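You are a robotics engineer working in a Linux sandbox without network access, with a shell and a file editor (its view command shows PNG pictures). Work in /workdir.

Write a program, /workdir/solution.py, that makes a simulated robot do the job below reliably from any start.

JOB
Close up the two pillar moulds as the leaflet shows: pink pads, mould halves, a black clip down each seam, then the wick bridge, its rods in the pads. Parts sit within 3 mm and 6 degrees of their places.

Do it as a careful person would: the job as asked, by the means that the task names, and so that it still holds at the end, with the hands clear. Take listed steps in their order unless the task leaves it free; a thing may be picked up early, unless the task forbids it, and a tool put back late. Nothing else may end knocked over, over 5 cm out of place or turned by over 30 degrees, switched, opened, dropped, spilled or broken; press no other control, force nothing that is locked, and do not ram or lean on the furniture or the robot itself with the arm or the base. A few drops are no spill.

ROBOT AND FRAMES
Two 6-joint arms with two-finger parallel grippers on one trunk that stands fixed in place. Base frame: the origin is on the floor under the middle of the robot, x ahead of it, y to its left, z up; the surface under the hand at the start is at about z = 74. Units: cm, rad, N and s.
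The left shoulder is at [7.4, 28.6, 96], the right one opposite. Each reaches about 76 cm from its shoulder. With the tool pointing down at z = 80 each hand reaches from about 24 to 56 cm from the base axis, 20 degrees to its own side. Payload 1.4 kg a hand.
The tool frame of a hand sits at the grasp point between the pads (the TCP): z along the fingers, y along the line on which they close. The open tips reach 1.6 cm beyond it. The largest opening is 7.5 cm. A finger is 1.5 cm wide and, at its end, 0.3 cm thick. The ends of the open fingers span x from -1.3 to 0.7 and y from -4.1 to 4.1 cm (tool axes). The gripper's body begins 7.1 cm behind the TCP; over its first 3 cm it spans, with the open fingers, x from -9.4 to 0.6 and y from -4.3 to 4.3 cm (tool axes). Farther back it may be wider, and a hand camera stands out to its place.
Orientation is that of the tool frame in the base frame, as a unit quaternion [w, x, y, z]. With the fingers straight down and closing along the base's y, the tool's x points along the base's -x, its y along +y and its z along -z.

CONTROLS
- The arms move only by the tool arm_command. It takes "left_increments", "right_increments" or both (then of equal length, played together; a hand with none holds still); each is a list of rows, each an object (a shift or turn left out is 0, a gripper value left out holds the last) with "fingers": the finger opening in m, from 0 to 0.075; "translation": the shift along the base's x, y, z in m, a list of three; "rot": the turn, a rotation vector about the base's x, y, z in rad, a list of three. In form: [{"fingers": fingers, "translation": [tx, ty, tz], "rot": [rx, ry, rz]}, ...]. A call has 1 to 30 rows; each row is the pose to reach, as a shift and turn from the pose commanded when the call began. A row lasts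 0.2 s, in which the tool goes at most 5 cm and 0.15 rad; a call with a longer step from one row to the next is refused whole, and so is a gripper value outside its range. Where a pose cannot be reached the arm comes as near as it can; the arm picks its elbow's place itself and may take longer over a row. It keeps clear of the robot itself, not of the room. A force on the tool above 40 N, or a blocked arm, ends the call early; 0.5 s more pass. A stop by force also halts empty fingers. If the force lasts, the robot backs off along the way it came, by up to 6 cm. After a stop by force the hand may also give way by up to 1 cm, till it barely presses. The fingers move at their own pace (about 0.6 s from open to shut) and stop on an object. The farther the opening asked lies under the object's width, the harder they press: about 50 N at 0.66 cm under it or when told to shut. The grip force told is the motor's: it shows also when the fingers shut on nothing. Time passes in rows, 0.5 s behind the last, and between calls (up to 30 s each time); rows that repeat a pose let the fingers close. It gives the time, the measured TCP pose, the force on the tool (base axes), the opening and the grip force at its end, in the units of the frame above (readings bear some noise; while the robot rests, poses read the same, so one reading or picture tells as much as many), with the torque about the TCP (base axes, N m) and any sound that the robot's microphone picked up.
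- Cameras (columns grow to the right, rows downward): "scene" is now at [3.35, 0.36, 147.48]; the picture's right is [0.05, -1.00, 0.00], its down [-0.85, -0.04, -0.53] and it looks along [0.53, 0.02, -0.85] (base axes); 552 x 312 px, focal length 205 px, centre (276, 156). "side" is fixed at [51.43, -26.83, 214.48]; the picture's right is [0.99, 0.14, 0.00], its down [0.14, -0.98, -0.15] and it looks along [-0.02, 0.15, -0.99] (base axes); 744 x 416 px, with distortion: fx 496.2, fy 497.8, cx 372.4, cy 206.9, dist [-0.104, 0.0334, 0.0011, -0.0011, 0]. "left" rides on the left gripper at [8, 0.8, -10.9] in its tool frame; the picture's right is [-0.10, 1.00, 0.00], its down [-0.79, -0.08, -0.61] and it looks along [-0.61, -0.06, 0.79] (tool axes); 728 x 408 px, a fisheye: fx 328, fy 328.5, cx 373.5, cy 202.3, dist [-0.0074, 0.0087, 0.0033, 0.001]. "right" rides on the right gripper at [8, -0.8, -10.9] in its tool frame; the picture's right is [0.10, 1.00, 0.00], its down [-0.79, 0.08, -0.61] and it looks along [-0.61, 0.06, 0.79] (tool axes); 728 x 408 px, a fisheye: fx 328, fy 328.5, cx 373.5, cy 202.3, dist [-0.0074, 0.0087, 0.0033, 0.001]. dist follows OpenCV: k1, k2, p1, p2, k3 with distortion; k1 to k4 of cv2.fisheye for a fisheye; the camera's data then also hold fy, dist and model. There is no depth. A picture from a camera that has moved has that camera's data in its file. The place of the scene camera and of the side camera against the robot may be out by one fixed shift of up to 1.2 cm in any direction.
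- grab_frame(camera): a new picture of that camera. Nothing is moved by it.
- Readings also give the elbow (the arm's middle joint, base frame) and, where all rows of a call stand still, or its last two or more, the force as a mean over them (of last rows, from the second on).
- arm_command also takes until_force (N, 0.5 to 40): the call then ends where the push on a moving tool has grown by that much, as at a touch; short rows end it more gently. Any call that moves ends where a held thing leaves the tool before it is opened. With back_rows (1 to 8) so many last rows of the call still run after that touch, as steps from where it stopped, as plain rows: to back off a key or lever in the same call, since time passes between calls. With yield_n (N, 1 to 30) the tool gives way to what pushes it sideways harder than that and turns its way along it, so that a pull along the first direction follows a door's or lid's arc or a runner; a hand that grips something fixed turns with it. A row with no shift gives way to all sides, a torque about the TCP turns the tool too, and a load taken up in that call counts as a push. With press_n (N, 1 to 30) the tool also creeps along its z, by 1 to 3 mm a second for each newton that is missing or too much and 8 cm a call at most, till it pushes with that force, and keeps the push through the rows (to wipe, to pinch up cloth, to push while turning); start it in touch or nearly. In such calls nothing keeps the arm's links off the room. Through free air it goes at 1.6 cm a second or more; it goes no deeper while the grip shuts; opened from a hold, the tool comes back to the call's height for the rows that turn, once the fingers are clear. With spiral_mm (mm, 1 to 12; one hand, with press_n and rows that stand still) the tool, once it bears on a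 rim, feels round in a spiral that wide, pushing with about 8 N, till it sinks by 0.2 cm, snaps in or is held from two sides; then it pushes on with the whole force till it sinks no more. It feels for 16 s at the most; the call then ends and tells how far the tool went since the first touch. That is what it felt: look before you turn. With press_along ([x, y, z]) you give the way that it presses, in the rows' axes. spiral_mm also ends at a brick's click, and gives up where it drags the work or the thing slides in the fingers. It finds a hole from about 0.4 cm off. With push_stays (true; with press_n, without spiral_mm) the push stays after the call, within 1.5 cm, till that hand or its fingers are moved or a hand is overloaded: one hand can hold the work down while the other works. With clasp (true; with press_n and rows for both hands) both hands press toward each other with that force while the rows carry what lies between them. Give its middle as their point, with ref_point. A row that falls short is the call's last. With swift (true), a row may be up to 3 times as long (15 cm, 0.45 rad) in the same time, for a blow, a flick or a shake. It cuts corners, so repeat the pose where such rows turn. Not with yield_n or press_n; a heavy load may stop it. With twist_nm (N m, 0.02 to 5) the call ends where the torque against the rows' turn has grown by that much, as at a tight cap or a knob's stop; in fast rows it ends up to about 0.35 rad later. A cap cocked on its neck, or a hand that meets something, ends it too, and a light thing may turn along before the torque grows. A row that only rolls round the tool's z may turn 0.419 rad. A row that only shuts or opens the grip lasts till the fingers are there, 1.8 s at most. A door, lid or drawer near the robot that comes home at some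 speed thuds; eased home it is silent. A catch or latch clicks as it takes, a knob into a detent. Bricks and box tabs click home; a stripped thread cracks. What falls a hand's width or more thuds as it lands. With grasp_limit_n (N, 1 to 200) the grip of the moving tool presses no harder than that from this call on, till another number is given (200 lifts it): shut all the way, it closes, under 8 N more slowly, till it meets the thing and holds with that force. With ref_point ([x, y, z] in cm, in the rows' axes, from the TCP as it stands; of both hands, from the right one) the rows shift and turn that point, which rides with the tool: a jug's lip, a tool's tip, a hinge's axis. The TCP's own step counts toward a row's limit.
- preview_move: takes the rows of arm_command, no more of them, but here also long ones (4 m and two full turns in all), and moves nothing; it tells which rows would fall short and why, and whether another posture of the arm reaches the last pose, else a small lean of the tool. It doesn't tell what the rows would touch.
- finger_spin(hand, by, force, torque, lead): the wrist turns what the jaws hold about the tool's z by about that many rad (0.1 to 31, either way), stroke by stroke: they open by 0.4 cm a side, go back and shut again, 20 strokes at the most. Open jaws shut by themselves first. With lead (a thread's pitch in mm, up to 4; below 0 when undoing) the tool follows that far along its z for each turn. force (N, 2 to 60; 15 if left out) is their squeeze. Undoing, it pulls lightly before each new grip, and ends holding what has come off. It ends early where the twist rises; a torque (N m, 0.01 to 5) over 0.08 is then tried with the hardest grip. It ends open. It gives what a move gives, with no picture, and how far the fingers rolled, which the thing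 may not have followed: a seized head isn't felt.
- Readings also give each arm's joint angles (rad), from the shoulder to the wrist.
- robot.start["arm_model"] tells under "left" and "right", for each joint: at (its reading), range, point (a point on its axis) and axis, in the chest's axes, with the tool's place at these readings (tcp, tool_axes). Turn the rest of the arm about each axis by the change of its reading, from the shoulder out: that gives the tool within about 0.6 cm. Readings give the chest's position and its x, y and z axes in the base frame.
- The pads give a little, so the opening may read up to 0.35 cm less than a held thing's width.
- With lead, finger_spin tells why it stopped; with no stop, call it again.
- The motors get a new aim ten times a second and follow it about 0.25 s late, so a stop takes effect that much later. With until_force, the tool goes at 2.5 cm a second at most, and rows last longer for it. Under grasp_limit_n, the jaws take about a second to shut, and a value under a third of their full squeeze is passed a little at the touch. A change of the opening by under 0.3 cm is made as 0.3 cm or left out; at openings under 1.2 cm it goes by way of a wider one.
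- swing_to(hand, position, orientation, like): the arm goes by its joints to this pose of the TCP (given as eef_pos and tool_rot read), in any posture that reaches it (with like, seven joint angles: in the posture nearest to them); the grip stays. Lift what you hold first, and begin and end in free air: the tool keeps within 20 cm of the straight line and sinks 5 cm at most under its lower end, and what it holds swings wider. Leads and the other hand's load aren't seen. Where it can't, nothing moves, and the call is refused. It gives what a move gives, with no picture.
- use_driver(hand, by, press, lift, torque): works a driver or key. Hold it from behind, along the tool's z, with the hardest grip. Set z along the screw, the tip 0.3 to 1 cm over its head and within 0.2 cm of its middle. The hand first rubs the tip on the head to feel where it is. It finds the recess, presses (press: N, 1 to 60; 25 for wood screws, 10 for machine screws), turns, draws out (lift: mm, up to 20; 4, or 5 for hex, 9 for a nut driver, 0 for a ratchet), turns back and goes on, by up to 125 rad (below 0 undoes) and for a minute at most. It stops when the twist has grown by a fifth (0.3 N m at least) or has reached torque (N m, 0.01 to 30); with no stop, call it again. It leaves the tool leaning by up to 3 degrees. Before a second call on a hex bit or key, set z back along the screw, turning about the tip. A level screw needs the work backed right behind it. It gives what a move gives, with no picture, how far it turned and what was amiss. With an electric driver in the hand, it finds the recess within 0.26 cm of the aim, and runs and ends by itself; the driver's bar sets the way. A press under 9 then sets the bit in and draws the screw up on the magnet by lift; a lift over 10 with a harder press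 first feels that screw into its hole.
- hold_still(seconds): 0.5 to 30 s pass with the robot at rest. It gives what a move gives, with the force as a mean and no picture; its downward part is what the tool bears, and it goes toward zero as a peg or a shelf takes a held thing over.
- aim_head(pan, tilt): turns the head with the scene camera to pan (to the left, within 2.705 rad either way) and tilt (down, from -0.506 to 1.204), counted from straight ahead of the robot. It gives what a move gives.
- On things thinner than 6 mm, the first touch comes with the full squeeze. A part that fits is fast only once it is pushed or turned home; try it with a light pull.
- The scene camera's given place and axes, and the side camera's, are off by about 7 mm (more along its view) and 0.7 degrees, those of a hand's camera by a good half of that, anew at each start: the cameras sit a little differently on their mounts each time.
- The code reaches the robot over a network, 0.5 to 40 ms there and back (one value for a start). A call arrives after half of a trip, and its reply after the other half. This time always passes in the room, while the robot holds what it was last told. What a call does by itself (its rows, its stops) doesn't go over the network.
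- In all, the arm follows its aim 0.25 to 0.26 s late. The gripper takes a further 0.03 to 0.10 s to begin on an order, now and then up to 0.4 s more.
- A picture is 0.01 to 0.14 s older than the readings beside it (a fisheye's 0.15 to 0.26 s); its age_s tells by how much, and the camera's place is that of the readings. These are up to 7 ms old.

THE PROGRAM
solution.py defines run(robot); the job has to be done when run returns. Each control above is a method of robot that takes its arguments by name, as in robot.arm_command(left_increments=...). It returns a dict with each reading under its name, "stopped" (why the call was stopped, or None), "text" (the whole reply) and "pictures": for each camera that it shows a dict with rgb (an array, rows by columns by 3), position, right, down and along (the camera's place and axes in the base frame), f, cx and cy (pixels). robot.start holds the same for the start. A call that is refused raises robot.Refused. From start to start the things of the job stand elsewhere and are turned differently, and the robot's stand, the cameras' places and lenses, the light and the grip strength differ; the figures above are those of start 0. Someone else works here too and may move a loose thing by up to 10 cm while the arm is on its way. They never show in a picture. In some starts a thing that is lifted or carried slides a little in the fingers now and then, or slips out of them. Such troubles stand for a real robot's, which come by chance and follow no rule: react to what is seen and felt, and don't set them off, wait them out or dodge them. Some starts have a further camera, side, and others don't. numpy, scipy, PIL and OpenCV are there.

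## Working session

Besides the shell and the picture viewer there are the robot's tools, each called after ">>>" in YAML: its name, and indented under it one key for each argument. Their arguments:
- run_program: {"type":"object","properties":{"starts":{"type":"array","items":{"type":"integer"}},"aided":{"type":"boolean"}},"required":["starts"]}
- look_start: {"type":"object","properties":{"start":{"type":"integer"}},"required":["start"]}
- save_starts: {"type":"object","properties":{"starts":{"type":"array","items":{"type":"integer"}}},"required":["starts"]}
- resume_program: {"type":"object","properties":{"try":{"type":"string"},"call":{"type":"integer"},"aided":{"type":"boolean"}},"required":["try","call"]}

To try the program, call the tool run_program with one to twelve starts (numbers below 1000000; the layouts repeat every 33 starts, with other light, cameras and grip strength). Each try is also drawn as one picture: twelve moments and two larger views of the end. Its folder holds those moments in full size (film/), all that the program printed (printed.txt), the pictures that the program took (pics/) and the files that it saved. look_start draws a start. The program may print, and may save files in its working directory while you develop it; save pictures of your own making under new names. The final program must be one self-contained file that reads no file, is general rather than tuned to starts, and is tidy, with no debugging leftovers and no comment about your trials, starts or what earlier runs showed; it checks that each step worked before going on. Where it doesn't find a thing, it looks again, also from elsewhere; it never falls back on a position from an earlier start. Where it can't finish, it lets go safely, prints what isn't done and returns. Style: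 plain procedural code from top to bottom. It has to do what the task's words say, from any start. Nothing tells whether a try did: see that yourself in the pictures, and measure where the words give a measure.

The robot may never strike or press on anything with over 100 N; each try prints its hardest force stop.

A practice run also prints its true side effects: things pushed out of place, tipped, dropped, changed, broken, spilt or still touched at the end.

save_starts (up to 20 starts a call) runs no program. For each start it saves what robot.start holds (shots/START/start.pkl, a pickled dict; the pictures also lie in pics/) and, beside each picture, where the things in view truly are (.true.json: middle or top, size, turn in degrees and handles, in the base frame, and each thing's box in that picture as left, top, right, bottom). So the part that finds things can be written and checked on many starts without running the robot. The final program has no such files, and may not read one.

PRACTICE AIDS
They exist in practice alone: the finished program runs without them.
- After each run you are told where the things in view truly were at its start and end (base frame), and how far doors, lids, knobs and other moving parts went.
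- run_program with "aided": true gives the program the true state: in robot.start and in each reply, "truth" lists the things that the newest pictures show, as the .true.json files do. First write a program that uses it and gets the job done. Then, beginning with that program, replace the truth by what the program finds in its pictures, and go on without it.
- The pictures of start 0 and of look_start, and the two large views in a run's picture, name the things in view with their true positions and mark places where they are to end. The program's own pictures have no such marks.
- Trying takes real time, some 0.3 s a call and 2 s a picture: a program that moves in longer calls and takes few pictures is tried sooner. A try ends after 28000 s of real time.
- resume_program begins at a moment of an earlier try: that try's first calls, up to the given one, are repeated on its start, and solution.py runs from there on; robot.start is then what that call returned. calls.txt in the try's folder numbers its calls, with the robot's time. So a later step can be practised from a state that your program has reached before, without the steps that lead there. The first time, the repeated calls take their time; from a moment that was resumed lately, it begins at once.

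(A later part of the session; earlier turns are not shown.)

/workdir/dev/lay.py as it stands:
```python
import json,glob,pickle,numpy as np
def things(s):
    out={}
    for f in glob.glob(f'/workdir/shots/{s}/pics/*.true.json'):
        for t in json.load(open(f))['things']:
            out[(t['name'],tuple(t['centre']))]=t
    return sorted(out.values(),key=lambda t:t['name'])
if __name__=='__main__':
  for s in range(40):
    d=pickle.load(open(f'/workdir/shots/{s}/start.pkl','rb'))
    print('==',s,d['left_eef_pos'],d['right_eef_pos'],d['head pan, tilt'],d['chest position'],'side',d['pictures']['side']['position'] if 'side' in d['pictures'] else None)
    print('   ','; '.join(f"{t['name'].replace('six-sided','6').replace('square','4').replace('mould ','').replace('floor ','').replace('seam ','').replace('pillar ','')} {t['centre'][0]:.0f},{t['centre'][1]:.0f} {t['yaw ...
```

```bash
cd /workdir; python3 -c "
import sys; sys.path.insert(0,'dev')
from lay import *
import collections
c=collections.defaultdict(collections.Counter)
for s in range(40):
    for t in things(s): c[t['name']][(tuple(t['size']),tuple(t['foot_top_z']),t['tilt'])]+=1
for k,v in c.items(): print(k,dict(v))
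for s in range(40):
    d=pickle.load(open(f'/workdir/shots/{s}/start.pkl','rb'))
    print(s,[(c,p['rgb'].shape[:2],p['f'],p['cx'],p['cy']) for c,p in d['pictures'].items()])
"
```

```text
pillar mould base {((27.0, 11.0, 2.4), (74.0, 76.4), 0): 40}
rod block {((17.6, 5.6, 4.0), (74.0, 78.0), 0): 33}
seam clip {((2.0, 1.9, 4.4), (74.0, 78.4), 0): 160}
six-sided floor pad {((5.0, 4.3, 2.5), (74.0, 76.5), 0): 40}
six-sided mould half {((9.4, 2.5, 9.0), (74.0, 83.0), 0): 80}
square floor pad {((5.5, 5.5, 2.5), (74.0, 76.5), 0): 40}
square mould half {((9.4, 3.2, 9.0), (74.0, 83.0), 0): 80}
wick bridge {((24.8, 1.6, 10.3), (74.6, 84.9), 2): 40}
leaflet {((42.0, 19.3, 26.5), (74.0, 100.5), 0): 8}
yellow square pillar {((5.7, 5.7, 7.2), (74.0, 81.2), 0): 2}
0 [('scene', (312, 552), 204.7, 276.0, 156.0), ('right', (408, 728), 328.0, 373.5, 202.3), ('left', (408, 728), 328.0, 373.5, 202.3), ('side', (416, 744), 496.2, 372.4, 206.9)]
1 [('scene', (312, 552), 256.6, 276.0, 156.0), ('right', (408, 728), 328.0, 373.5, 202.3), ('left', (408, 728), 328.0, 373.5, 202.3), ('side', (416, 744), 508.3, 372.4, 206.9)]
2 [('scene', (312, 552), 234.2, 276.0, 156.0), ('right', (408, 728), 328.0, 373.5, 202.3), ('left', (408, 728), 328.0, 373.5, 202.3), ('side', (416, 744), 391.7, 372.4, 206.9)]
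3 [('scene', (312, 552), 198.4, 276.0, 156.0), ('right', (408, 728), 328.0, 373.5, 202.3), ('left', (408, 728), 328.0, 373.5, 202.3), ('side', (416, 744), 508.3, 372.4, 206.9)]
4 [('scene', (312, 552), 200.6, 276.0, 156.0), ('right', (408, 728), 328.0, 373.5, 202.3), ('left', (408, 728), 328.0, 373.5, 202.3), ('side', (416, 744), 475.5, 372.4, 206.9)]
5 [('scene', (312, 552), 231.8, 276.0, 156.0), ('right', (408, 728), 328.0, 373.5, 202.3), ('left', (408, 728), 328.0, 373.5, 202.3), ('side', (416, 744), 462.0, 372.4, 206.9)]
6 [('scene', (312, 552), 196.7, 276.0, 156.0), ('right', (408, 728), 328.0, 373.5, 202.3), ('left', (408, 728), 328.0, 373.5, 202.3), ('side', (416, 744), 423.0, 372.4, 206.9)]
7 [('scene', (312, 552), 236.4, 276.0, 156.0), ('right', (408, 728), 328.0, 373.5, 202.3), ('left', (408, 728), 328.0, 373.5, 202.3), ('side', (416, 744), 463.8, 372.4, 206.9)]
8 [('scene', (312, 552), 206.4, 276.0, 156.0), ('right', (408, 728), 328.0, 373.5, 202.3), ('left', (408, 728), 328.0, 373.5, 202.3), ('side', (416, 744), 434.8, 372.4, 206.9)]
9 [('scene', (312, 552), 222.0, 276.0, 156.0), ('right', (408, 728), 328.0, 373.5, 202.3), ('left', (408, 728), 328.0, 373.5, 202.3), ('side', (416, 744), 508.3, 372.4, 206.9)]
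10 [('scene', (312, 552), 248.3, 276.0, 156.0), ('right', (408, 728), 328.0, 373.5, 202.3), ('left', (408, 728), 328.0, 373.5, 202.3), ('side', (416, 744), 494.0, 372.4, 206.9)]
11 [('scene', (312, 552), 257.5, 276.0, 156.0), ('right', (408, 728), 328.0, 373.5, 202.3), ('left', (408, 728), 328.0, 373.5, 202.3), ('side', (416, 744), 404.5, 372.4, 206.9)]
12 [('scene', (312, 552), 194.1, 276.0, 156.0), ('right', (408, 728), 328.0, 373.5, 202.3), ('left', (408, 728), 328.0, 373.5, 202.3), ('side', (416, 744), 417.8, 372.4, 206.9)]
13 [('scene', (312, 552), 188.0, 276.0, 156.0), ('right', (408, 728), 328.0, 373.5, 202.3), ('left', (408, 728), 328.0, 373.5, 202.3), ('side', (416, 744), 508.3, 372.4, 206.9)]
14 [('scene', (312, 552), 188.4, 276.0, 156.0), ('right', (408, 728), 328.0, 373.5, 202.3), ('left', (408, 728), 328.0, 373.5, 202.3), ('side', (416, 744), 508.3, 372.4, 206.9)]
15 [('scene', (312, 552), 232.9, 276.0, 156.0), ('right', (408, 728), 328.0, 373.5, 202.3), ('left', (408, 728), 328.0, 373.5, 202.3), ('side', (416, 744), 380.4, 372.4, 206.9)]
16 [('scene', (312, 552), 255.7, 276.0, 156.0), ('right', (408, 728), 328.0, 373.5, 202.3), ('left', (408, 728), 328.0, 373.5, 202.3), ('side', (416, 744), 508.3, 372.4, 206.9)]
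17 [('scene', (312, 552), 243.7, 276.0, 156.0), ('right', (408, 728), 328.0, 373.5, 202.3), ('left', (408, 728), 328.0, 373.5, 202.3), ('side', (416, 744), 508.3, 372.4, 206.9)]
18 [('scene', (312, 552), 233.0, 276.0, 156.0), ('right', (408, 728), 328.0, 373.5, 202.3), ('left', (408, 728), 328.0, 373.5, 202.3), ('side', (416, 744), 493.5, 372.4, 206.9)]
19 [('scene', (312, 552), 227.8, 276.0, 156.0), ('right', (408, 728), 328.0, 373.5, 202.3), ('left', (408, 728), 328.0, 373.5, 202.3), ('side', (416, 744), 478.3, 372.4, 206.9)]
20 [('scene', (312, 552), 237.6, 276.0, 156.0), ('right', (408, 728), 328.0, 373.5, 202.3), ('left', (408, 728), 328.0, 373.5, 202.3), ('side', (416, 744), 508.3, 372.4, 206.9)]
21 [('scene', (312, 552), 235.2, 276.0, 156.0), ('right', (408, 728), 328.0, 373.5, 202.3), ('left', (408, 728), 328.0, 373.5, 202.3), ('side', (416, 744), 494.8, 372.4, 206.9)]
22 [('scene', (312, 552), 244.9, 276.0, 156.0), ('right', (408, 728), 328.0, 373.5, 202.3), ('left', (408, 728), 328.0, 373.5, 202.3), ('side', (416, 744), 395.5, 372.4, 206.9)]
23 [('scene', (312, 552), 186.5, 276.0, 156.0), ('right', (408, 728), 328.0, 373.5, 202.3), ('left', (408, 728), 328.0, 373.5, 202.3), ('side', (416, 744), 464.0, 372.4, 206.9)]
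24 [('scene', (312, 552), 205.5, 276.0, 156.0), ('right', (408, 728), 328.0, 373.5, 202.3), ('left', (408, 728), 328.0, 373.5, 202.3), ('side', (416, 744), 432.1, 372.4, 206.9)]
25 [('scene', (312, 552), 197.8, 276.0, 156.0), ('right', (408, 728), 328.0, 373.5, 202.3), ('left', (408, 728), 328.0, 373.5, 202.3), ('side', (416, 744), 508.3, 372.4, 206.9)]
26 [('scene', (312, 552), 221.3, 276.0, 156.0), ('right', (408, 728), 328.0, 373.5, 202.3), ('left', (408, 728), 328.0, 373.5, 202.3), ('side', (416, 744), 463.4, 372.4, 206.9)]
27 [('scene', (312, 552), 189.1, 276.0, 156.0), ('right', (408, 728), 328.0, 373.5, 202.3), ('left', (408, 728), 328.0, 373.5, 202.3), ('side', (416, 744), 391.4, 372.4, 206.9)]
28 [('scene', (312, 552), 234.7, 276.0, 156.0), ('right', (408, 728), 328.0, 373.5, 202.3), ('left', (408, 728), 328.0, 373.5, 202.3), ('side', (416, 744), 456.7, 372.4, 206.9)]
29 [('scene', (312, 552), 203.1, 276.0, 156.0), ('right', (408, 728), 328.0, 373.5, 202.3), ('left', (408, 728), 328.0, 373.5, 202.3), ('side', (416, 744), 497.9, 372.4, 206.9)]
30 [('scene', (312, 552), 209.5, 276.0, 156.0), ('right', (408, 728), 328.0, 373.5, 202.3), ('left', (408, 728), 328.0, 373.5, 202.3), ('side', (416, 744), 508.3, 372.4, 206.9)]
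31 [('scene', (312, 552), 202.5, 276.0, 156.0), ('right', (408, 728), 328.0, 373.5, 202.3), ('left', (408, 728), 328.0, 373.5, 202.3), ('side', (416, 744), 432.9, 372.4, 206.9)]
32 [('scene', (312, 552), 198.7, 276.0, 156.0), ('right', (408, 728), 328.0, 373.5, 202.3), ('left', (408, 728), 328.0, 373.5, 202.3), ('side', (416, 744), 443.1, 372.4, 206.9)]
33 [('scene', (312, 552), 186.5, 276.0, 156.0), ('right', (408, 728), 328.0, 373.5, 202.3), ('left', (408, 728), 328.0, 373.5, 202.3), ('side', (416, 744), 508.3, 372.4, 206.9)]
34 [('scene', (312, 552), 247.4, 276.0, 156.0), ('right', (408, 728), 328.0, 373.5, 202.3), ('left', (408, 728), 328.0, 373.5, 202.3), ('side', (416, 744), 508.3, 372.4, 206.9)]
35 [('scene', (312, 552), 199.3, 276.0, 156.0), ('right', (408, 728), 328.0, 373.5, 202.3), ('left', (408, 728), 328.0, 373.5, 202.3), ('side', (416, 744), 508.3, 372.4, 206.9)]
36 [('scene', (312, 552), 255.6, 276.0, 156.0), ('right', (408, 728), 328.0, 373.5, 202.3), ('left', (408, 728), 328.0, 373.5, 202.3), ('side', (416, 744), 330.5, 372.4, 206.9)]
37 [('scene', (312, 552), 191.0, 276.0, 156.0), ('right', (408, 728), 328.0, 373.5, 202.3), ('left', (408, 728), 328.0, 373.5, 202.3), ('side', (416, 744), 508.3, 372.4, 206.9)]
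38 [('scene', (312, 552), 240.0, 276.0, 156.0), ('right', (408, 728), 328.0, 373.5, 202.3), ('left', (408, 728), 328.0, 373.5, 202.3), ('side', (416, 744), 449.6, 372.4, 206.9)]
39 [('scene', (312, 552), 256.2, 276.0, 156.0), ('right', (408, 728), 328.0, 373.5, 202.3), ('left', (408, 728), 328.0, 373.5, 202.3), ('side', (416, 744), 384.7, 372.4, 206.9)]
```

```bash
cd /workdir; cat > dev/x_base.py <<'E'
import pickle, time
import numpy as np
from scipy.spatial.transform import Rotation as Rot
def qmat(q): return Rot.from_quat([q[1],q[2],q[3],q[0]]).as_matrix()
DOWN=np.diag([-1.,1,-1])
def Rz(a): return Rot.from_rotvec([0,0,a]).as_matrix()
def Ry(a): return Rot.from_rotvec([0,a,0]).as_matrix()
def Rx(a): return Rot.from_rotvec([a,0,0]).as_matrix()
S={}
LOG=[]
def init(robot):
    S['robot']=robot; S['r']=robot.start; S['truth']={}
    S['cmd']={h:pose(h) for h in('left','right')}
def pose(h):
    r=S['r']; return np.array(r[h+'_eef_pos'],float),qmat(r[h+'_tool_rot'])
def note(r):
    if 'left_eef_pos' in r: S['r']=r
    return r
def move(h,p,R=None,f=None,v=3.0,w=0.12,hold=0,**kw):
    p0,R0=S['cmd'][h]
    if R is None: R=R0
    d=np.array(p,float)-p0; rv=Rot.from_matrix(R@R0.T).as_rotvec()
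    n=int(max(1,np.ceil(np.linalg.norm(d)/v),np.ceil(np.linalg.norm(rv)/w)))
    if n+hold>30:
        move(h,p0+d/2,Rot.from_rotvec(rv/2).as_matrix()@R0,f,v,w,**kw)
        return move(h,p,R,f,v,w,hold,**kw)
    rows=[]
    for i in range(1,n+1+hold):
        s=min(1,i/n); row={'translation':list(map(float,d*s/100)),'rot':list(map(float,rv*s))}
        if f is not None: row['fingers']=f/100
        rows.append(row)
    r=note(S['robot'].arm_command(**{h+'_increments':rows},**kw))
    S['cmd'][h]=(np.array(p,float),R)
    pm,Rm=pose(h)
    print(f"t={r['clock']:.1f}",h,'to',np.round(p,1),'err',np.round(pm-p,2),np.round(np.degrees(Rot.from_matrix(Rm@R.T).as_rotvec()),1),'F',r[h+'_wrist_force'],'w',r[h+'_gripper_width'],r[h+'_grip_force'],r['stopped'],list(r.get('pictures',{})))
    if r['stopped']: print(r['text'][:400]); S['cmd'][h]=(pm,Rm)
    return r
def snap(c,tag=''):
    r=S['robot'].grab_frame(camera=c); note(r)
    LOG.append(dict(tag=tag,cam=c,pic=r['pictures'][c],read={k:v for k,v in S['r'].items() if k not in('pictures','text','truth')},truth=r.get('truth')))
    return r
def dump():
    pickle.dump(LOG,open('log.pkl','wb'))
def cam_at(h,target,dist,yaw,pitch):
    R=Rz(yaw)@Ry(-pitch)@DOWN
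    s=1 if h=='left' else -1
    along=R@np.array([-0.61,-0.06*s,0.79]); c=np.array(target)-dist*along
    return c-R@np.array([8,0.8*s,-10.9]),R
E
cat > dev/x1.py <<'E'
def run(robot):
    init(robot)
    print([a for a in dir(robot) if not a.startswith('_')])
    print(robot.start.get('truth'))
    try:
        r=snap('right'); print(r.keys(), r['text'])
        move('left',[30,30,98],DOWN)
        move('right',[52,-16,97],Rz(0.2)@Ry(-0.75)@DOWN); snap('right')
        move('right',[64,-16,97],Rz(0.1)@Ry(-0.95)@DOWN); snap('right')
        move('right',[64,-16,90],Rz(0.1)@Ry(-0.95)@DOWN); snap('right')
        move('right',[64,0,90],Rz(0.2)@Ry(-0.95)@DOWN); snap('right')
        move('right',[64,0,97],Rz(0.2)@Ry(-0.95)@DOWN); snap('right')
        move('right',[45,-10,95],DOWN); snap('right')
        move('right',[38,-10,84],DOWN); snap('right')
        move('right',[36,-10,80],DOWN); snap('right')
        move('right',[38,-10,81],Ry(0.5)@DOWN); snap('right')
        move('right',[38,2,81],Ry(0.5)@DOWN); snap('right')
        move('right',[36,2,80],DOWN); snap('right')
        move('right',[36,-10,86],DOWN)
        move('right',[39,-29,86],DOWN)
        move('right',[39,-29,82],DOWN); snap('right')
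        move('right',[39,-29,82],Ry(0.6)@DOWN); snap('right')
        move('right',[36,-28,82],Rz(1.5)@DOWN); snap('right')
        move('right',[36,-31,82],Rz(-1.5)@DOWN); snap('right')
        move('right',[40,-29,90],DOWN)
        move('right',[49,-17,87],Rz(0.3)@DOWN); snap('right')
        move('right',[50,-15,87],Rz(1.6)@DOWN); snap('right')
        move('right',[50,-11,87],Rz(1.6)@Ry(0.5)@DOWN); snap('right')
        move('right',[50,-19,87],Rz(-1.4)@DOWN); snap('right')
        move('right',[50,-23,87],Rz(-1.4)@Ry(0.5)@DOWN); snap('right')
        move('right',[48,-45,87],Rz(-1.4)@DOWN)
        move('right',[48,-45,80],Rz(-1.4)@DOWN); snap('right')
        move('right',[48,-46,80],Rz(-1.4)@Ry(0.5)@DOWN); snap('right')
        move('right',[30,-45,98],DOWN)
        move('left',[47,32,92],Rz(1.2)@DOWN); snap('left')
        move('left',[47,29,92],Rz(-1.7)@DOWN); snap('left')
        move('left',[42,31,90],Rz(0)@DOWN); snap('left')
        move('left',[49,14,88],Rz(-0.3)@DOWN); snap('left')
        move('left',[50,11,87],Rz(-1.7)@Ry(0.5)@DOWN); snap('left')
        move('left',[50,16,87],Rz(1.2)@DOWN); snap('left')
        move('left',[25,45,98],DOWN)
        robot.aim_head(pan=0,tilt=1.0); snap('scene'); snap('side')
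    finally:
        dump()
E
cat dev/x_base.py dev/x1.py > solution.py
```

```text
(no output)
```

>>> run_program:
  starts: [0]
  aided: true

```text
start 0: the program ran to its end; ended at 75 s after 67 calls; force stops 0; side effects: none; picture: runs/004_start0/film.png
truly, at the start (base frame, cm): pillar mould base middle [34.8, -3.9, 75.2], turned -94.0 degrees; six-sided floor pad middle [50.8, -1.4, 75.2], turned -18.0 degrees; six-sided mould half middle [51.0, 13.5, 78.5], turned -123.0 degrees; six-sided mould half middle [70.0, 23.0, 78.5], turned -162.0 degrees; square floor pad middle [48.0, -43.8, 75.2], turned -21.0 degrees; square mould half middle [50.9, -11.7, 78.5], turned -39.0 degrees; square mould half middle [51.3, -21.0, 78.5], turned 156.0 degrees; seam clip middle [35.2, -27.4, 76.2], turned 19.0 degrees; seam clip middle [37.1, -31.6, 76.2], turned 72.0 degrees; seam clip middle [53.5, -27.4, 76.2], turned 117.0 degrees; seam clip middle [62.4, -33.7, 76.2], turned 99.0 degrees; wick bridge middle [47.2, 30.7, 79.7], turned -20.0 degrees; rod block middle [47.1, 30.6, 76.0], turned -20.0 degrees
truly, at the end (base frame, cm): pillar mould base middle [34.8, -3.9, 75.2], turned -94.0 degrees; six-sided floor pad middle [50.8, -1.4, 75.2], turned -18.0 degrees; six-sided mould half middle [51.0, 13.5, 78.5], turned -123.0 degrees; six-sided mould half middle [70.0, 23.0, 78.5], turned -162.0 degrees; square floor pad middle [48.0, -43.8, 75.2], turned -21.0 degrees; square mould half middle [52.2, -11.5, 78.5], turned -22.0 degrees; square mould half middle [51.3, -21.0, 78.5], turned 156.0 degrees; seam clip middle [35.2, -27.4, 76.2], turned 19.0 degrees; seam clip middle [37.1, -31.6, 76.2], turned 72.0 degrees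; seam clip middle [53.5, -27.4, 76.2], turned 117.0 degrees; seam clip middle [62.4, -33.7, 76.2], turned 99.0 degrees; wick bridge middle [47.2, 30.7, 79.7], turned -20.0 degrees; blue square pillar middle [84.0, -42.5, 77.6], turned -22.0 degrees; purple square pillar middle [84.0, -51.0, 77.6], turned -5.0 degrees; yellow square pillar middle [84.0, -34.0, 77.6], turned -39.0 degrees; rod block middle [47.1, 30.6, 76.0], turned -20.0 degrees
[ 3.05 -9.11  0.08] [ 0.9 -9.6  1.7] F [0.7, 0.4, -0.9] w 7.51 0.0 None []
t=22.2 right to [ 39 -29  86] err [ 2.78 -9.12  0.34] [ 0.8 -9.6  1.7] F [-0.7, 0.8, -1.0] w 7.51 0.0 None []
t=23.1 right to [ 39 -29  82] err [ 2.99 -9.26  0.6 ] [ 0.8 -9.8  1.7] F [0.4, 0.0, 1.6] w 7.51 0.1 None []
t=24.7 right to [ 39 -29  82] err [ 4.1  -9.52 -0.74] [  1.3 -14.6   0.8] F [-12.6, 1.0, -0.5] w 7.51 0.1 None []
t=28.0 right to [ 36 -28  82] err [ 2.85 -9.21  0.02] [10.5  0.8  1.8] F [3.9, -0.1, -1.3] w 7.51 0.1 None []
t=33.6 right to [ 36 -31  82] err [ 2.84 -9.08  0.02] [-10.4  -1.7   2.1] F [-1.8, 0.3, -0.2] w 7.51 0.0 None []
t=36.9 right to [ 40 -29  90] err [ 2.78 -9.5   0.19] [  0.8 -10.7   1.3] F [-6.7, 1.0, -1.4] w 7.51 0.0 None []
t=38.7 right to [ 49 -17  87] err [ 2.81 -9.35  0.29] [  4.2 -10.2   1.3] F [-7.2, -0.7, -0.6] w 7.51 0.0 None []
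t=41.4 right to [ 50 -15  87] err [ 2.86 -9.3   0.22] [10.4  1.1  1.3] F [-4.9, -1.4, 0.1] w 7.51 0.1 None []
t=43.1 right to [ 50 -11  87] err [ 5.06 -8.37 -0.17] [13.5 -4.5  2. ] F [-11.7, -6.6, -2.9] w 7.51 0.0 None []
t=43.9 right to [ 50 -19  87] err [ 4.97 -0.42 -0.29] [ -9.7  22.4 171. ] F [-8.3, -5.2, -3.5] w 7.51 0.1 None []
t=45.4 right to [ 50 -23  87] err [ 2.56 -1.24 -0.14] [ 13.6 -56.4 163.3] F [9.0, 0.7, 1.6] w 7.51 0.1 None []
t=47.6 right to [ 48 -45  87] err [ 2.54 -1.07 -0.28] [ -0.5  26.4 171.5] F [-2.1, -0.1, -0.1] w 7.51 0.0 None []
t=48.7 right to [ 48 -45  80] err [ 2.74 -1.26  0.3 ] [ -1.7  26.6 171.3] F [1.7, 1.0, 0.8] w 7.51 0.0 None []
t=50.4 right to [ 48 -46  80] err [ 2.52 -1.22  0.25] [ 13.2 -56.4 163.5] F [-8.9, 4.0, -0.1] w 7.51 0.1 None []
t=51.2 right to [ 30 -45  98] err [ 19.66  -1.91 -17.18] [10.5 -3.9 97.6] F [10.6, -3.2, -1.8] w 7.51 0.1 None []
t=53.8 left to [47 32 92] err [-0.14 -0.17  0.01] [-0.   0.3 -0.5] F [-5.5, -0.7, -2.3] w 7.51 0.1 None []
t=59.5 left to [47 29 92] err [ 0.    0.08 -0.14] [0.  0.2 0.4] F [-5.1, 0.8, -1.6] w 7.51 0.0 None []
t=63.1 left to [42 31 90] err [ 0.04 -0.12 -0.04] [ 0.   0.2 -0.6] F [5.8, 0.6, 0.0] w 7.51 0.1 None []
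t=65.1 left to [49 14 88] err [-0.38  0.32 -0.04] [0.1 0.8 0.1] F [-7.3, 3.2, -1.9] w 7.51 0.1 None []
t=66.0 left to [50 11 87] err [-0.77  2.8   1.39] [-26.1 -16.7  73. ] F [2.5, -1.0, 1.2] w 7.51 0.2 None []
t=70.6 left to [50 16 87] err [-1.    1.79  0.72] [ 12.  -20.2  31.5] F [2.1, -0.4, -0.5] w 7.51 0.0 None []
t=74.0 left to [25 45 98] err [-1.14  1.73  0.75] [-14.6 -18.5  31.5] F [-1.1, -3.1, -2.0] w 7.51 0.0 None []
```

```bash
cd /workdir; ls runs/*
```

```text
runs/002_start1:
pics

runs/004_start0:
calls.txt
film
film.png
log.pkl
pics
printed.txt
solution.py
```

```bash
cd /workdir; cut -c1-700 runs/004_start0/printed.txt | head -48; head -30 runs/004_start0/calls.txt | cut -c1-200; ls runs/004_start0/pics | grep png | tr '\n' ' '
```

```text
['Refused', 'start']
[{'name': 'pillar mould base', 'centre': [34.8, -3.9, 75.2], 'size': [27.0, 11.0, 2.4], 'yaw': -94.0, 'tilt': 0, 'foot_top_z': [74.0, 76.4]}, {'name': 'six-sided floor pad', 'centre': [50.8, -1.4, 75.2], 'size': [5.0, 4.3, 2.5], 'yaw': -18.0, 'tilt': 0, 'foot_top_z': [74.0, 76.5]}, {'name': 'six-sided mould half', 'centre': [51.0, 13.5, 78.5], 'size': [9.4, 2.5, 9.0], 'yaw': -123.0, 'tilt': 0, 'foot_top_z': [74.0, 83.0]}, {'name': 'six-sided mould half', 'centre': [70.0, 23.0, 78.5], 'size': [9.4, 2.5, 9.0], 'yaw': -162.0, 'tilt': 0, 'foot_top_z': [74.0, 83.0]}, {'name': 'square floor pad', 'centre': [48.0, -43.8, 75.2], 'size': [5.5, 5.5, 2.5], 'yaw': -21.0, 'tilt': 0, 'foot_top_z': [74.0, 
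dict_keys(['stopped', 'text', 'taken', 'truth', 'pictures']) taken
t=2.4 left to [30 30 98] err [-0.16 -0.02 -0.19] [-0.1  0.1  0. ] F [-1.4, -0.7, -1.4] w 7.51 0.1 None []
t=4.4 right to [ 52 -16  97] err [ 0.03 -0.05  0.46] [ 0.2 -0.  -0.4] F [-0.3, 0.4, 0.9] w 7.51 0.0 None []
t=5.7 right to [ 64 -16  97] err [-0.25  0.11  0.13] [0.1 0.2 0.5] F [-8.0, -1.9, -2.7] w 7.51 0.0 None []
t=6.9 right to [ 64 -16  90] err [0.02 0.2  0.5 ] [ 0.1 -0.2  0.3] F [-2.3, 0.3, 1.4] w 7.51 0.1 None []
t=8.7 right to [64  0 90] err [-0.04 -0.02  0.33] [ 0.  -0.2  0. ] F [-9.9, -7.0, -0.4] w 7.51 0.1 None []
t=9.8 right to [64  0 97] err [-0.02 -0.2   0.37] [ 0.2 -0.3 -0. ] F [-4.1, -2.8, -2.3] w 7.51 0.1 None []
t=12.0 right to [ 45 -10  95] err [ 6.07  3.19 -0.88] [  3.5 -15.4   2.1] F [3.3, 2.5, -0.8] w 7.51 0.0 None []
t=13.5 right to [ 38 -10  84] err [3.33 1.68 0.27] [ 1.1 -9.5  2. ] F [3.7, 1.7, 0.9] w 7.51 0.0 None []
t=14.5 right to [ 36 -10  80] err [3.04 1.48 0.17] [ 0.9 -9.1  2.1] F [3.8, 2.4, 0.7] w 7.51 0.0 None []
t=16.3 right to [ 38 -10  81] err [ 4.35  2.29 -0.55] [  3.3 -13.2   1.2] F [-13.5, -4.4, -0.7] w 7.51 0.0 None []
t=17.1 right to [38  2 81] err [ 5.46 -8.35 -0.75] [  4.6 -15.9   0.8] F [7.4, 3.4, -1.8] w 7.51 0.2 None []
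t=18.7 right to [36  2 80] err [ 3.17 -9.21  0.24] [ 1.4 -9.3  1.8] F [4.1, 2.0, -0.4] w 7.51 0.2 None []
t=20.2 right to [ 36 -10  86] err [ 3.05 -9.11  0.08] [ 0.9 -9.6  1.7] F [0.7, 0.4, -0.9] w 7.51 0.0 None []
t=22.2 right to [ 39 -29  86] err [ 2.78 -9.12  0.34] [ 0.8 -9.6  1.7] F [-0.7, 0.8, -1.0] w 7.51 0.0 None []
t=23.1 right to [ 39 -29  82] err [ 2.99 -9.26  0.6 ] [ 0.8 -9.8  1.7] F [0.4, 0.0, 1.6] w 7.51 0.1 None []
t=24.7 right to [ 39 -29  82] err [ 4.1  -9.52 -0.74] [  1.3 -14.6   0.8] F [-12.6, 1.0, -0.5] w 7.51 0.1 None []
t=28.0 right to [ 36 -28  82] err [ 2.85 -9.21  0.02] [10.5  0.8  1.8] F [3.9, -0.1, -1.3] w 7.51 0.1 None []
t=33.6 right to [ 36 -31  82] err [ 2.84 -9.08  0.02] [-10.4  -1.7   2.1] F [-1.8, 0.3, -0.2] w 7.51 0.0 None []
t=36.9 right to [ 40 -29  90] err [ 2.78 -9.5   0.19] [  0.8 -10.7   1.3] F [-6.7, 1.0, -1.4] w 7.51 0.0 None []
t=38.7 right to [ 49 -17  87] err [ 2.81 -9.35  0.29] [  4.2 -10.2   1.3] F [-7.2, -0.7, -0.6] w 7.51 0.0 None []
t=41.4 right to [ 50 -15  87] err [ 2.86 -9.3   0.22] [10.4  1.1  1.3] F [-4.9, -1.4, 0.1] w 7.51 0.1 None []
t=43.1 right to [ 50 -11  87] err [ 5.06 -8.37 -0.17] [13.5 -4.5  2. ] F [-11.7, -6.6, -2.9] w 7.51 0.0 None []
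t=43.9 right to [ 50 -19  87] err [ 4.97 -0.42 -0.29] [ -9.7  22.4 171. ] F [-8.3, -5.2, -3.5] w 7.51 0.1 None []
t=45.4 right to [ 50 -23  87] err [ 2.56 -1.24 -0.14] [ 13.6 -56.4 163.3] F [9.0, 0.7, 1.6] w 7.51 0.1 None []
t=47.6 right to [ 48 -45  87] err [ 2.54 -1.07 -0.28] [ -0.5  26.4 171.5] F [-2.1, -0.1, -0.1] w 7.51 0.0 None []
t=48.7 right to [ 48 -45  80] err [ 2.74 -1.26  0.3 ] [ -1.7  26.6 171.3] F [1.7, 1.0, 0.8] w 7.51 0.0 None []
t=50.4 right to [ 48 -46  80] err [ 2.52 -1.22  0.25] [ 13.2 -56.4 163.5] F [-8.9, 4.0, -0.1] w 7.51 0.1 None []
t=51.2 right to [ 30 -45  98] err [ 19.66  -1.91 -17.18] [10.5 -3.9 97.6] F [10.6, -3.2, -1.8] w 7.51 0.1 None []
t=53.8 left to [47 32 92] err [-0.14 -0.17  0.01] [-0.   0.3 -0.5] F [-5.5, -0.7, -2.3] w 7.51 0.1 None []
t=59.5 left to [47 29 92] err [ 0.    0.08 -0.14] [0.  0.2 0.4] F [-5.1, 0.8, -1.6] w 7.51 0.0 None []
t=63.1 left to [42 31 90] err [ 0.04 -0.12 -0.04] [ 0.   0.2 -0.6] F [5.8, 0.6, 0.0] w 7.51 0.1 None []
t=65.1 left to [49 14 88] err [-0.38  0.32 -0.04] [0.1 0.8 0.1] F [-7.3, 3.2, -1.9] w 7.51 0.1 None []
t=66.0 left to [50 11 87] err [-0.77  2.8   1.39] [-26.1 -16.7  73. ] F [2.5, -1.0, 1.2] w 7.51 0.2 None []
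t=70.6 left to [50 16 87] err [-1.    1.79  0.72] [ 12.  -20.2  31.5] F [2.1, -0.4, -0.5] w 7.51 0.0 None []
t=74.0 left to [25 45 98] err [-1.14  1.73  0.75] [-14.6 -18.5  31.5] F [-1.1, -3.1, -2.0] w 7.51 0.0 None []
1 0.1 s grab_frame
2 2.4 s arm_command
3 4.4 s arm_command
4 4.4 s grab_frame
5 5.7 s arm_command
6 5.8 s grab_frame
7 6.9 s arm_command
8 6.9 s grab_frame
9 8.7 s arm_command
10 8.7 s grab_frame
11 9.8 s arm_command
12 9.8 s grab_frame
13 12.0 s arm_command
14 12.0 s grab_frame
15 13.5 s arm_command
16 13.5 s grab_frame
17 14.5 s arm_command
18 14.5 s grab_frame
19 16.3 s arm_command
20 16.3 s grab_frame
21 17.1 s arm_command
22 17.1 s grab_frame
23 18.7 s arm_command
24 18.7 s grab_frame
25 20.2 s arm_command
26 22.2 s arm_command
27 23.1 s arm_command
28 23.1 s grab_frame
29 24.7 s arm_command
30 24.7 s grab_frame
000_left.png 000_right.png 000_scene.png 000_side.png 001_right.png 004_right.png 007_right.png 009_right.png 011_right.png 013_right.png 016_right.png 018_right.png 020_right.png 022_right.png 025_right.png 027_right.png 032_right.png 034_right.png 037_right.png 040_right.png 044_right.png 046_right.png 048_right.png 051_right.png 053_right.png 056_right.png 059_right.png 062_left.png 065_left.png 067_left.png 070_left.png 072_left.png 075_left.png 078_scene.png 079_side.png 
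```

View /workdir/runs/004_start0/film.png

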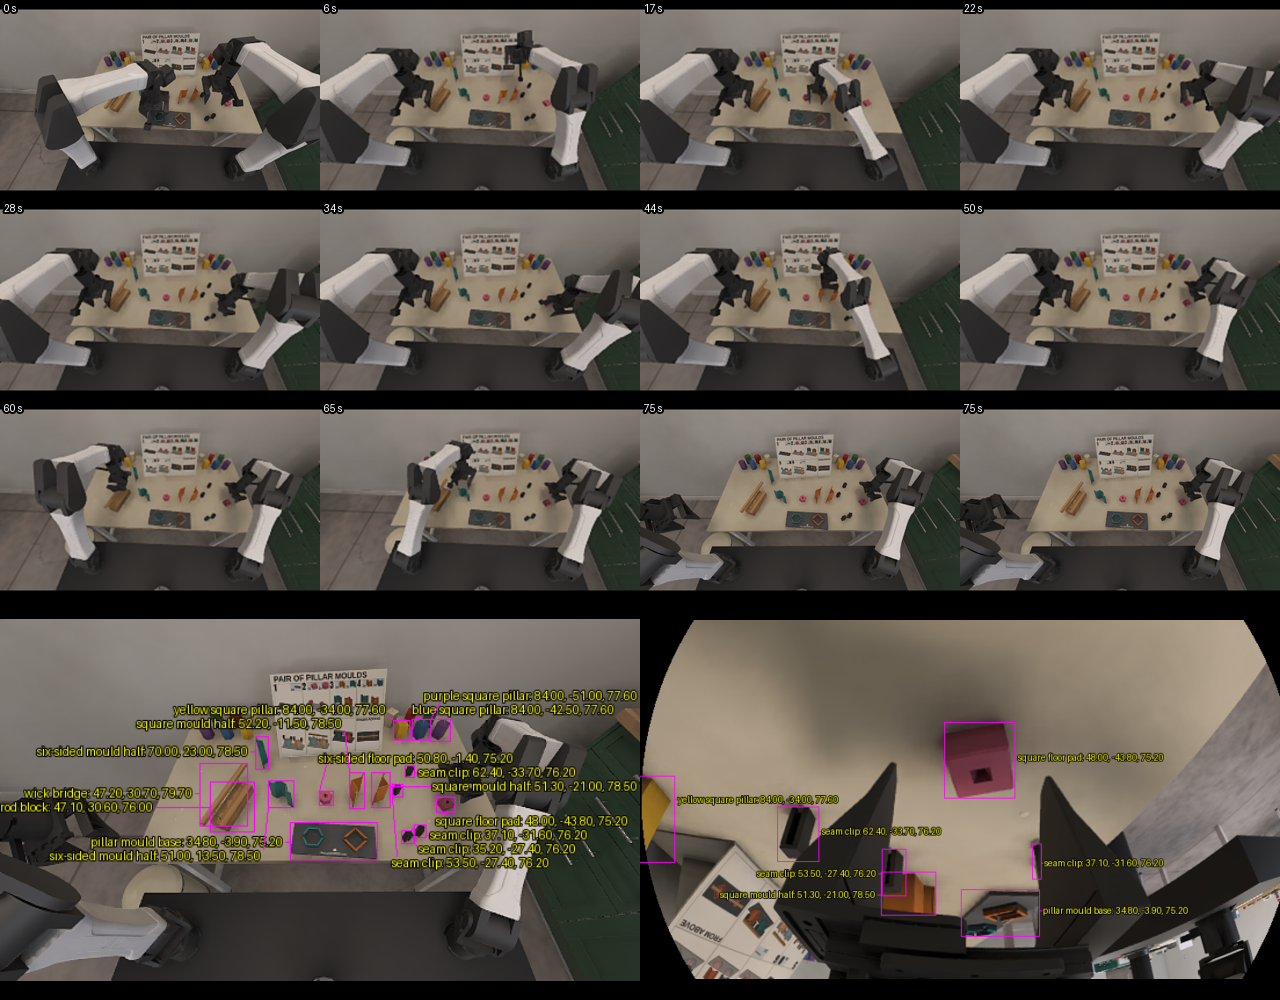

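```bash
cd /workdir; mkdir -p v; cat > dev/mont.py <<'E'
import sys,cv2,numpy as np
def mont(files,out,cols=2,scale=1,rot=True,crop=None,gamma=1):
    ims=[]
    for f in files:
        im=cv2.imread(f) if isinstance(f,str) else f
        if crop: im=im[crop[1]:crop[3],crop[0]:crop[2]]
        if rot: im=im[::-1,::-1]
        if gamma!=1: im=(255*(im/255.)**gamma).astype(np.uint8)
        im=cv2.resize(im,None,fx=scale,fy=scale,interpolation=cv2.INTER_CUBIC if scale>1 else cv2.INTER_AREA)
        if isinstance(f,str): cv2.putText(im,f.split('/')[-1][:-4],(3,14),0,0.45,(0,255,255),1)
        ims.append(im)
    h=max(i.shape[0] for i in ims); w=max(i.shape[1] for i in ims)
    rows=(len(ims)+cols-1)//cols
    M=np.zeros((rows*h,cols*w,3),np.uint8)
    for k,i in enumerate(ims): M[k//cols*h:k//cols*h+i.shape[0],k%cols*w:k%cols*w+i.shape[1]]=i
    cv2.imwrite(out,M)
if __name__=='__main__':
    import argparse
    a=argparse.ArgumentParser(); a.add_argument('f',nargs='+'); a.add_argument('-o',default='/workdir/v/a.png'); a.add_argument('-c',type=int,default=2); a.add_argument('-s',type=float,default=1); a.add_argument('-n',action='store_true'); a.add_argument('--crop',type=int,nargs=4); a.add_argument('-g',type=float,default=1)
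    a=a.parse_args(); mont(a.f,a.o,a.c,a.s,not a.n,a.crop,a.g)
E
cd runs/004_start0/pics; python3 /workdir/dev/mont.py 007_right.png 009_right.png 011_right.png 013_right.png -s 1.2
```

```text
(no output)
```

View /workdir/v/a.png

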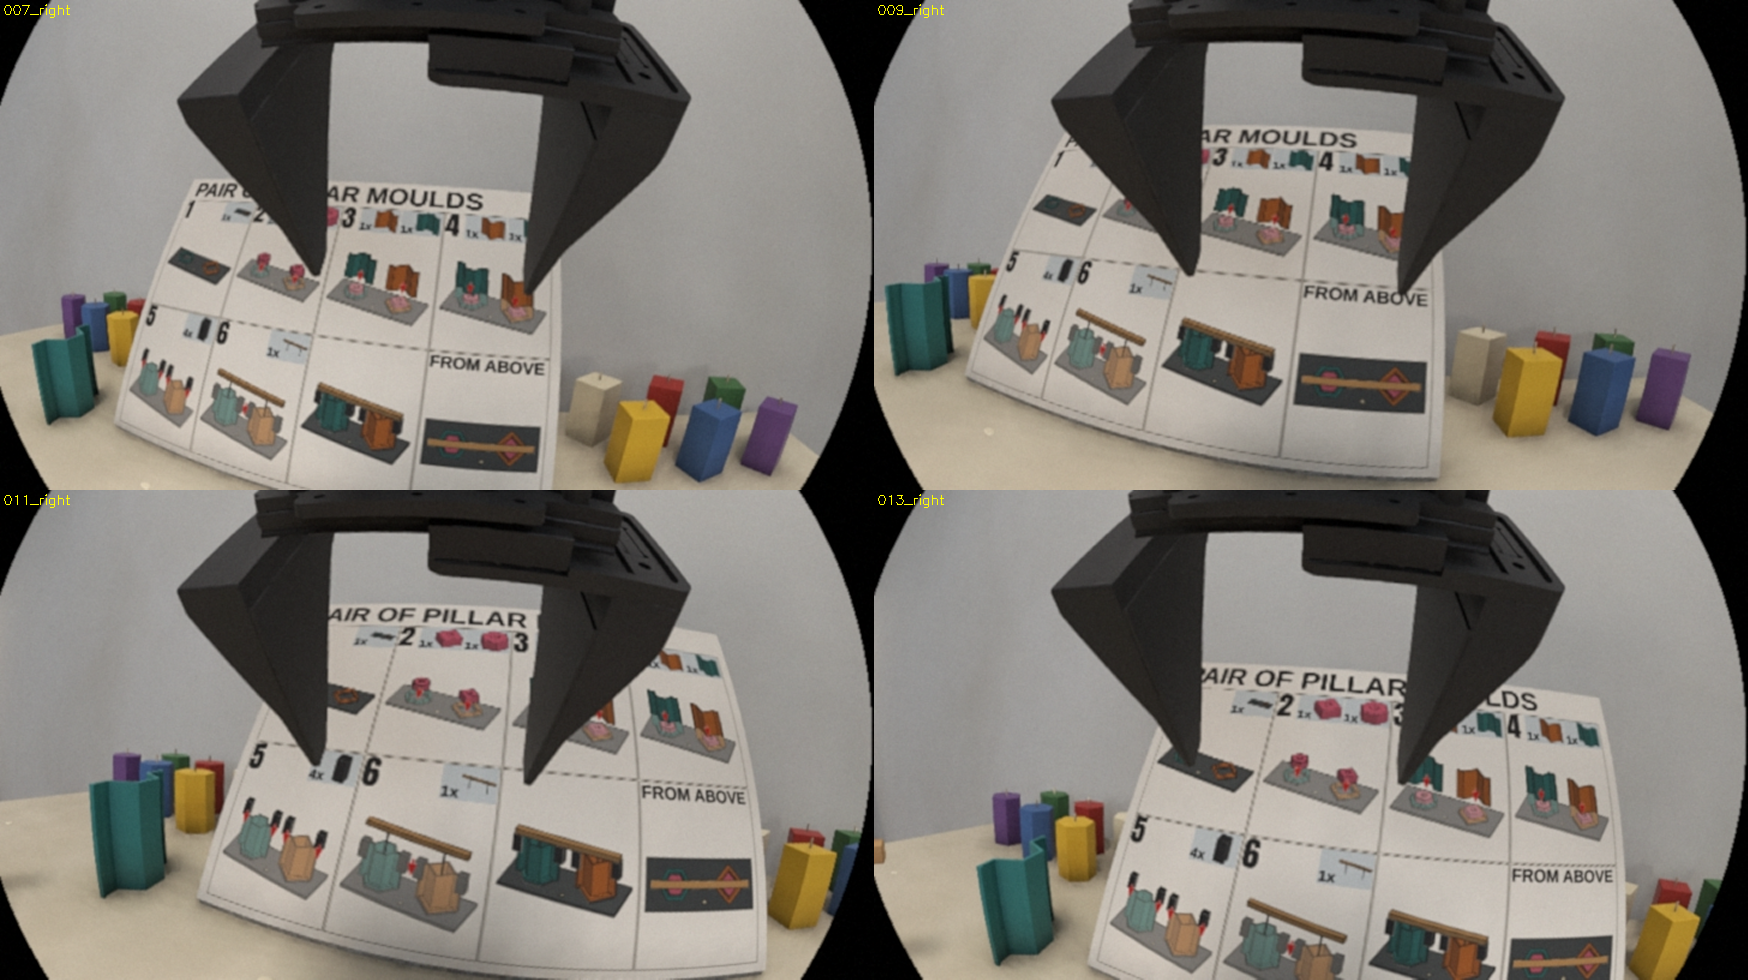

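```bash
cd /workdir/runs/004_start0/pics; python3 /workdir/dev/mont.py 020_right.png 022_right.png 032_right.png 037_right.png 044_right.png 048_right.png 062_left.png 065_left.png -g 0.7
```

```text
(no output)
```

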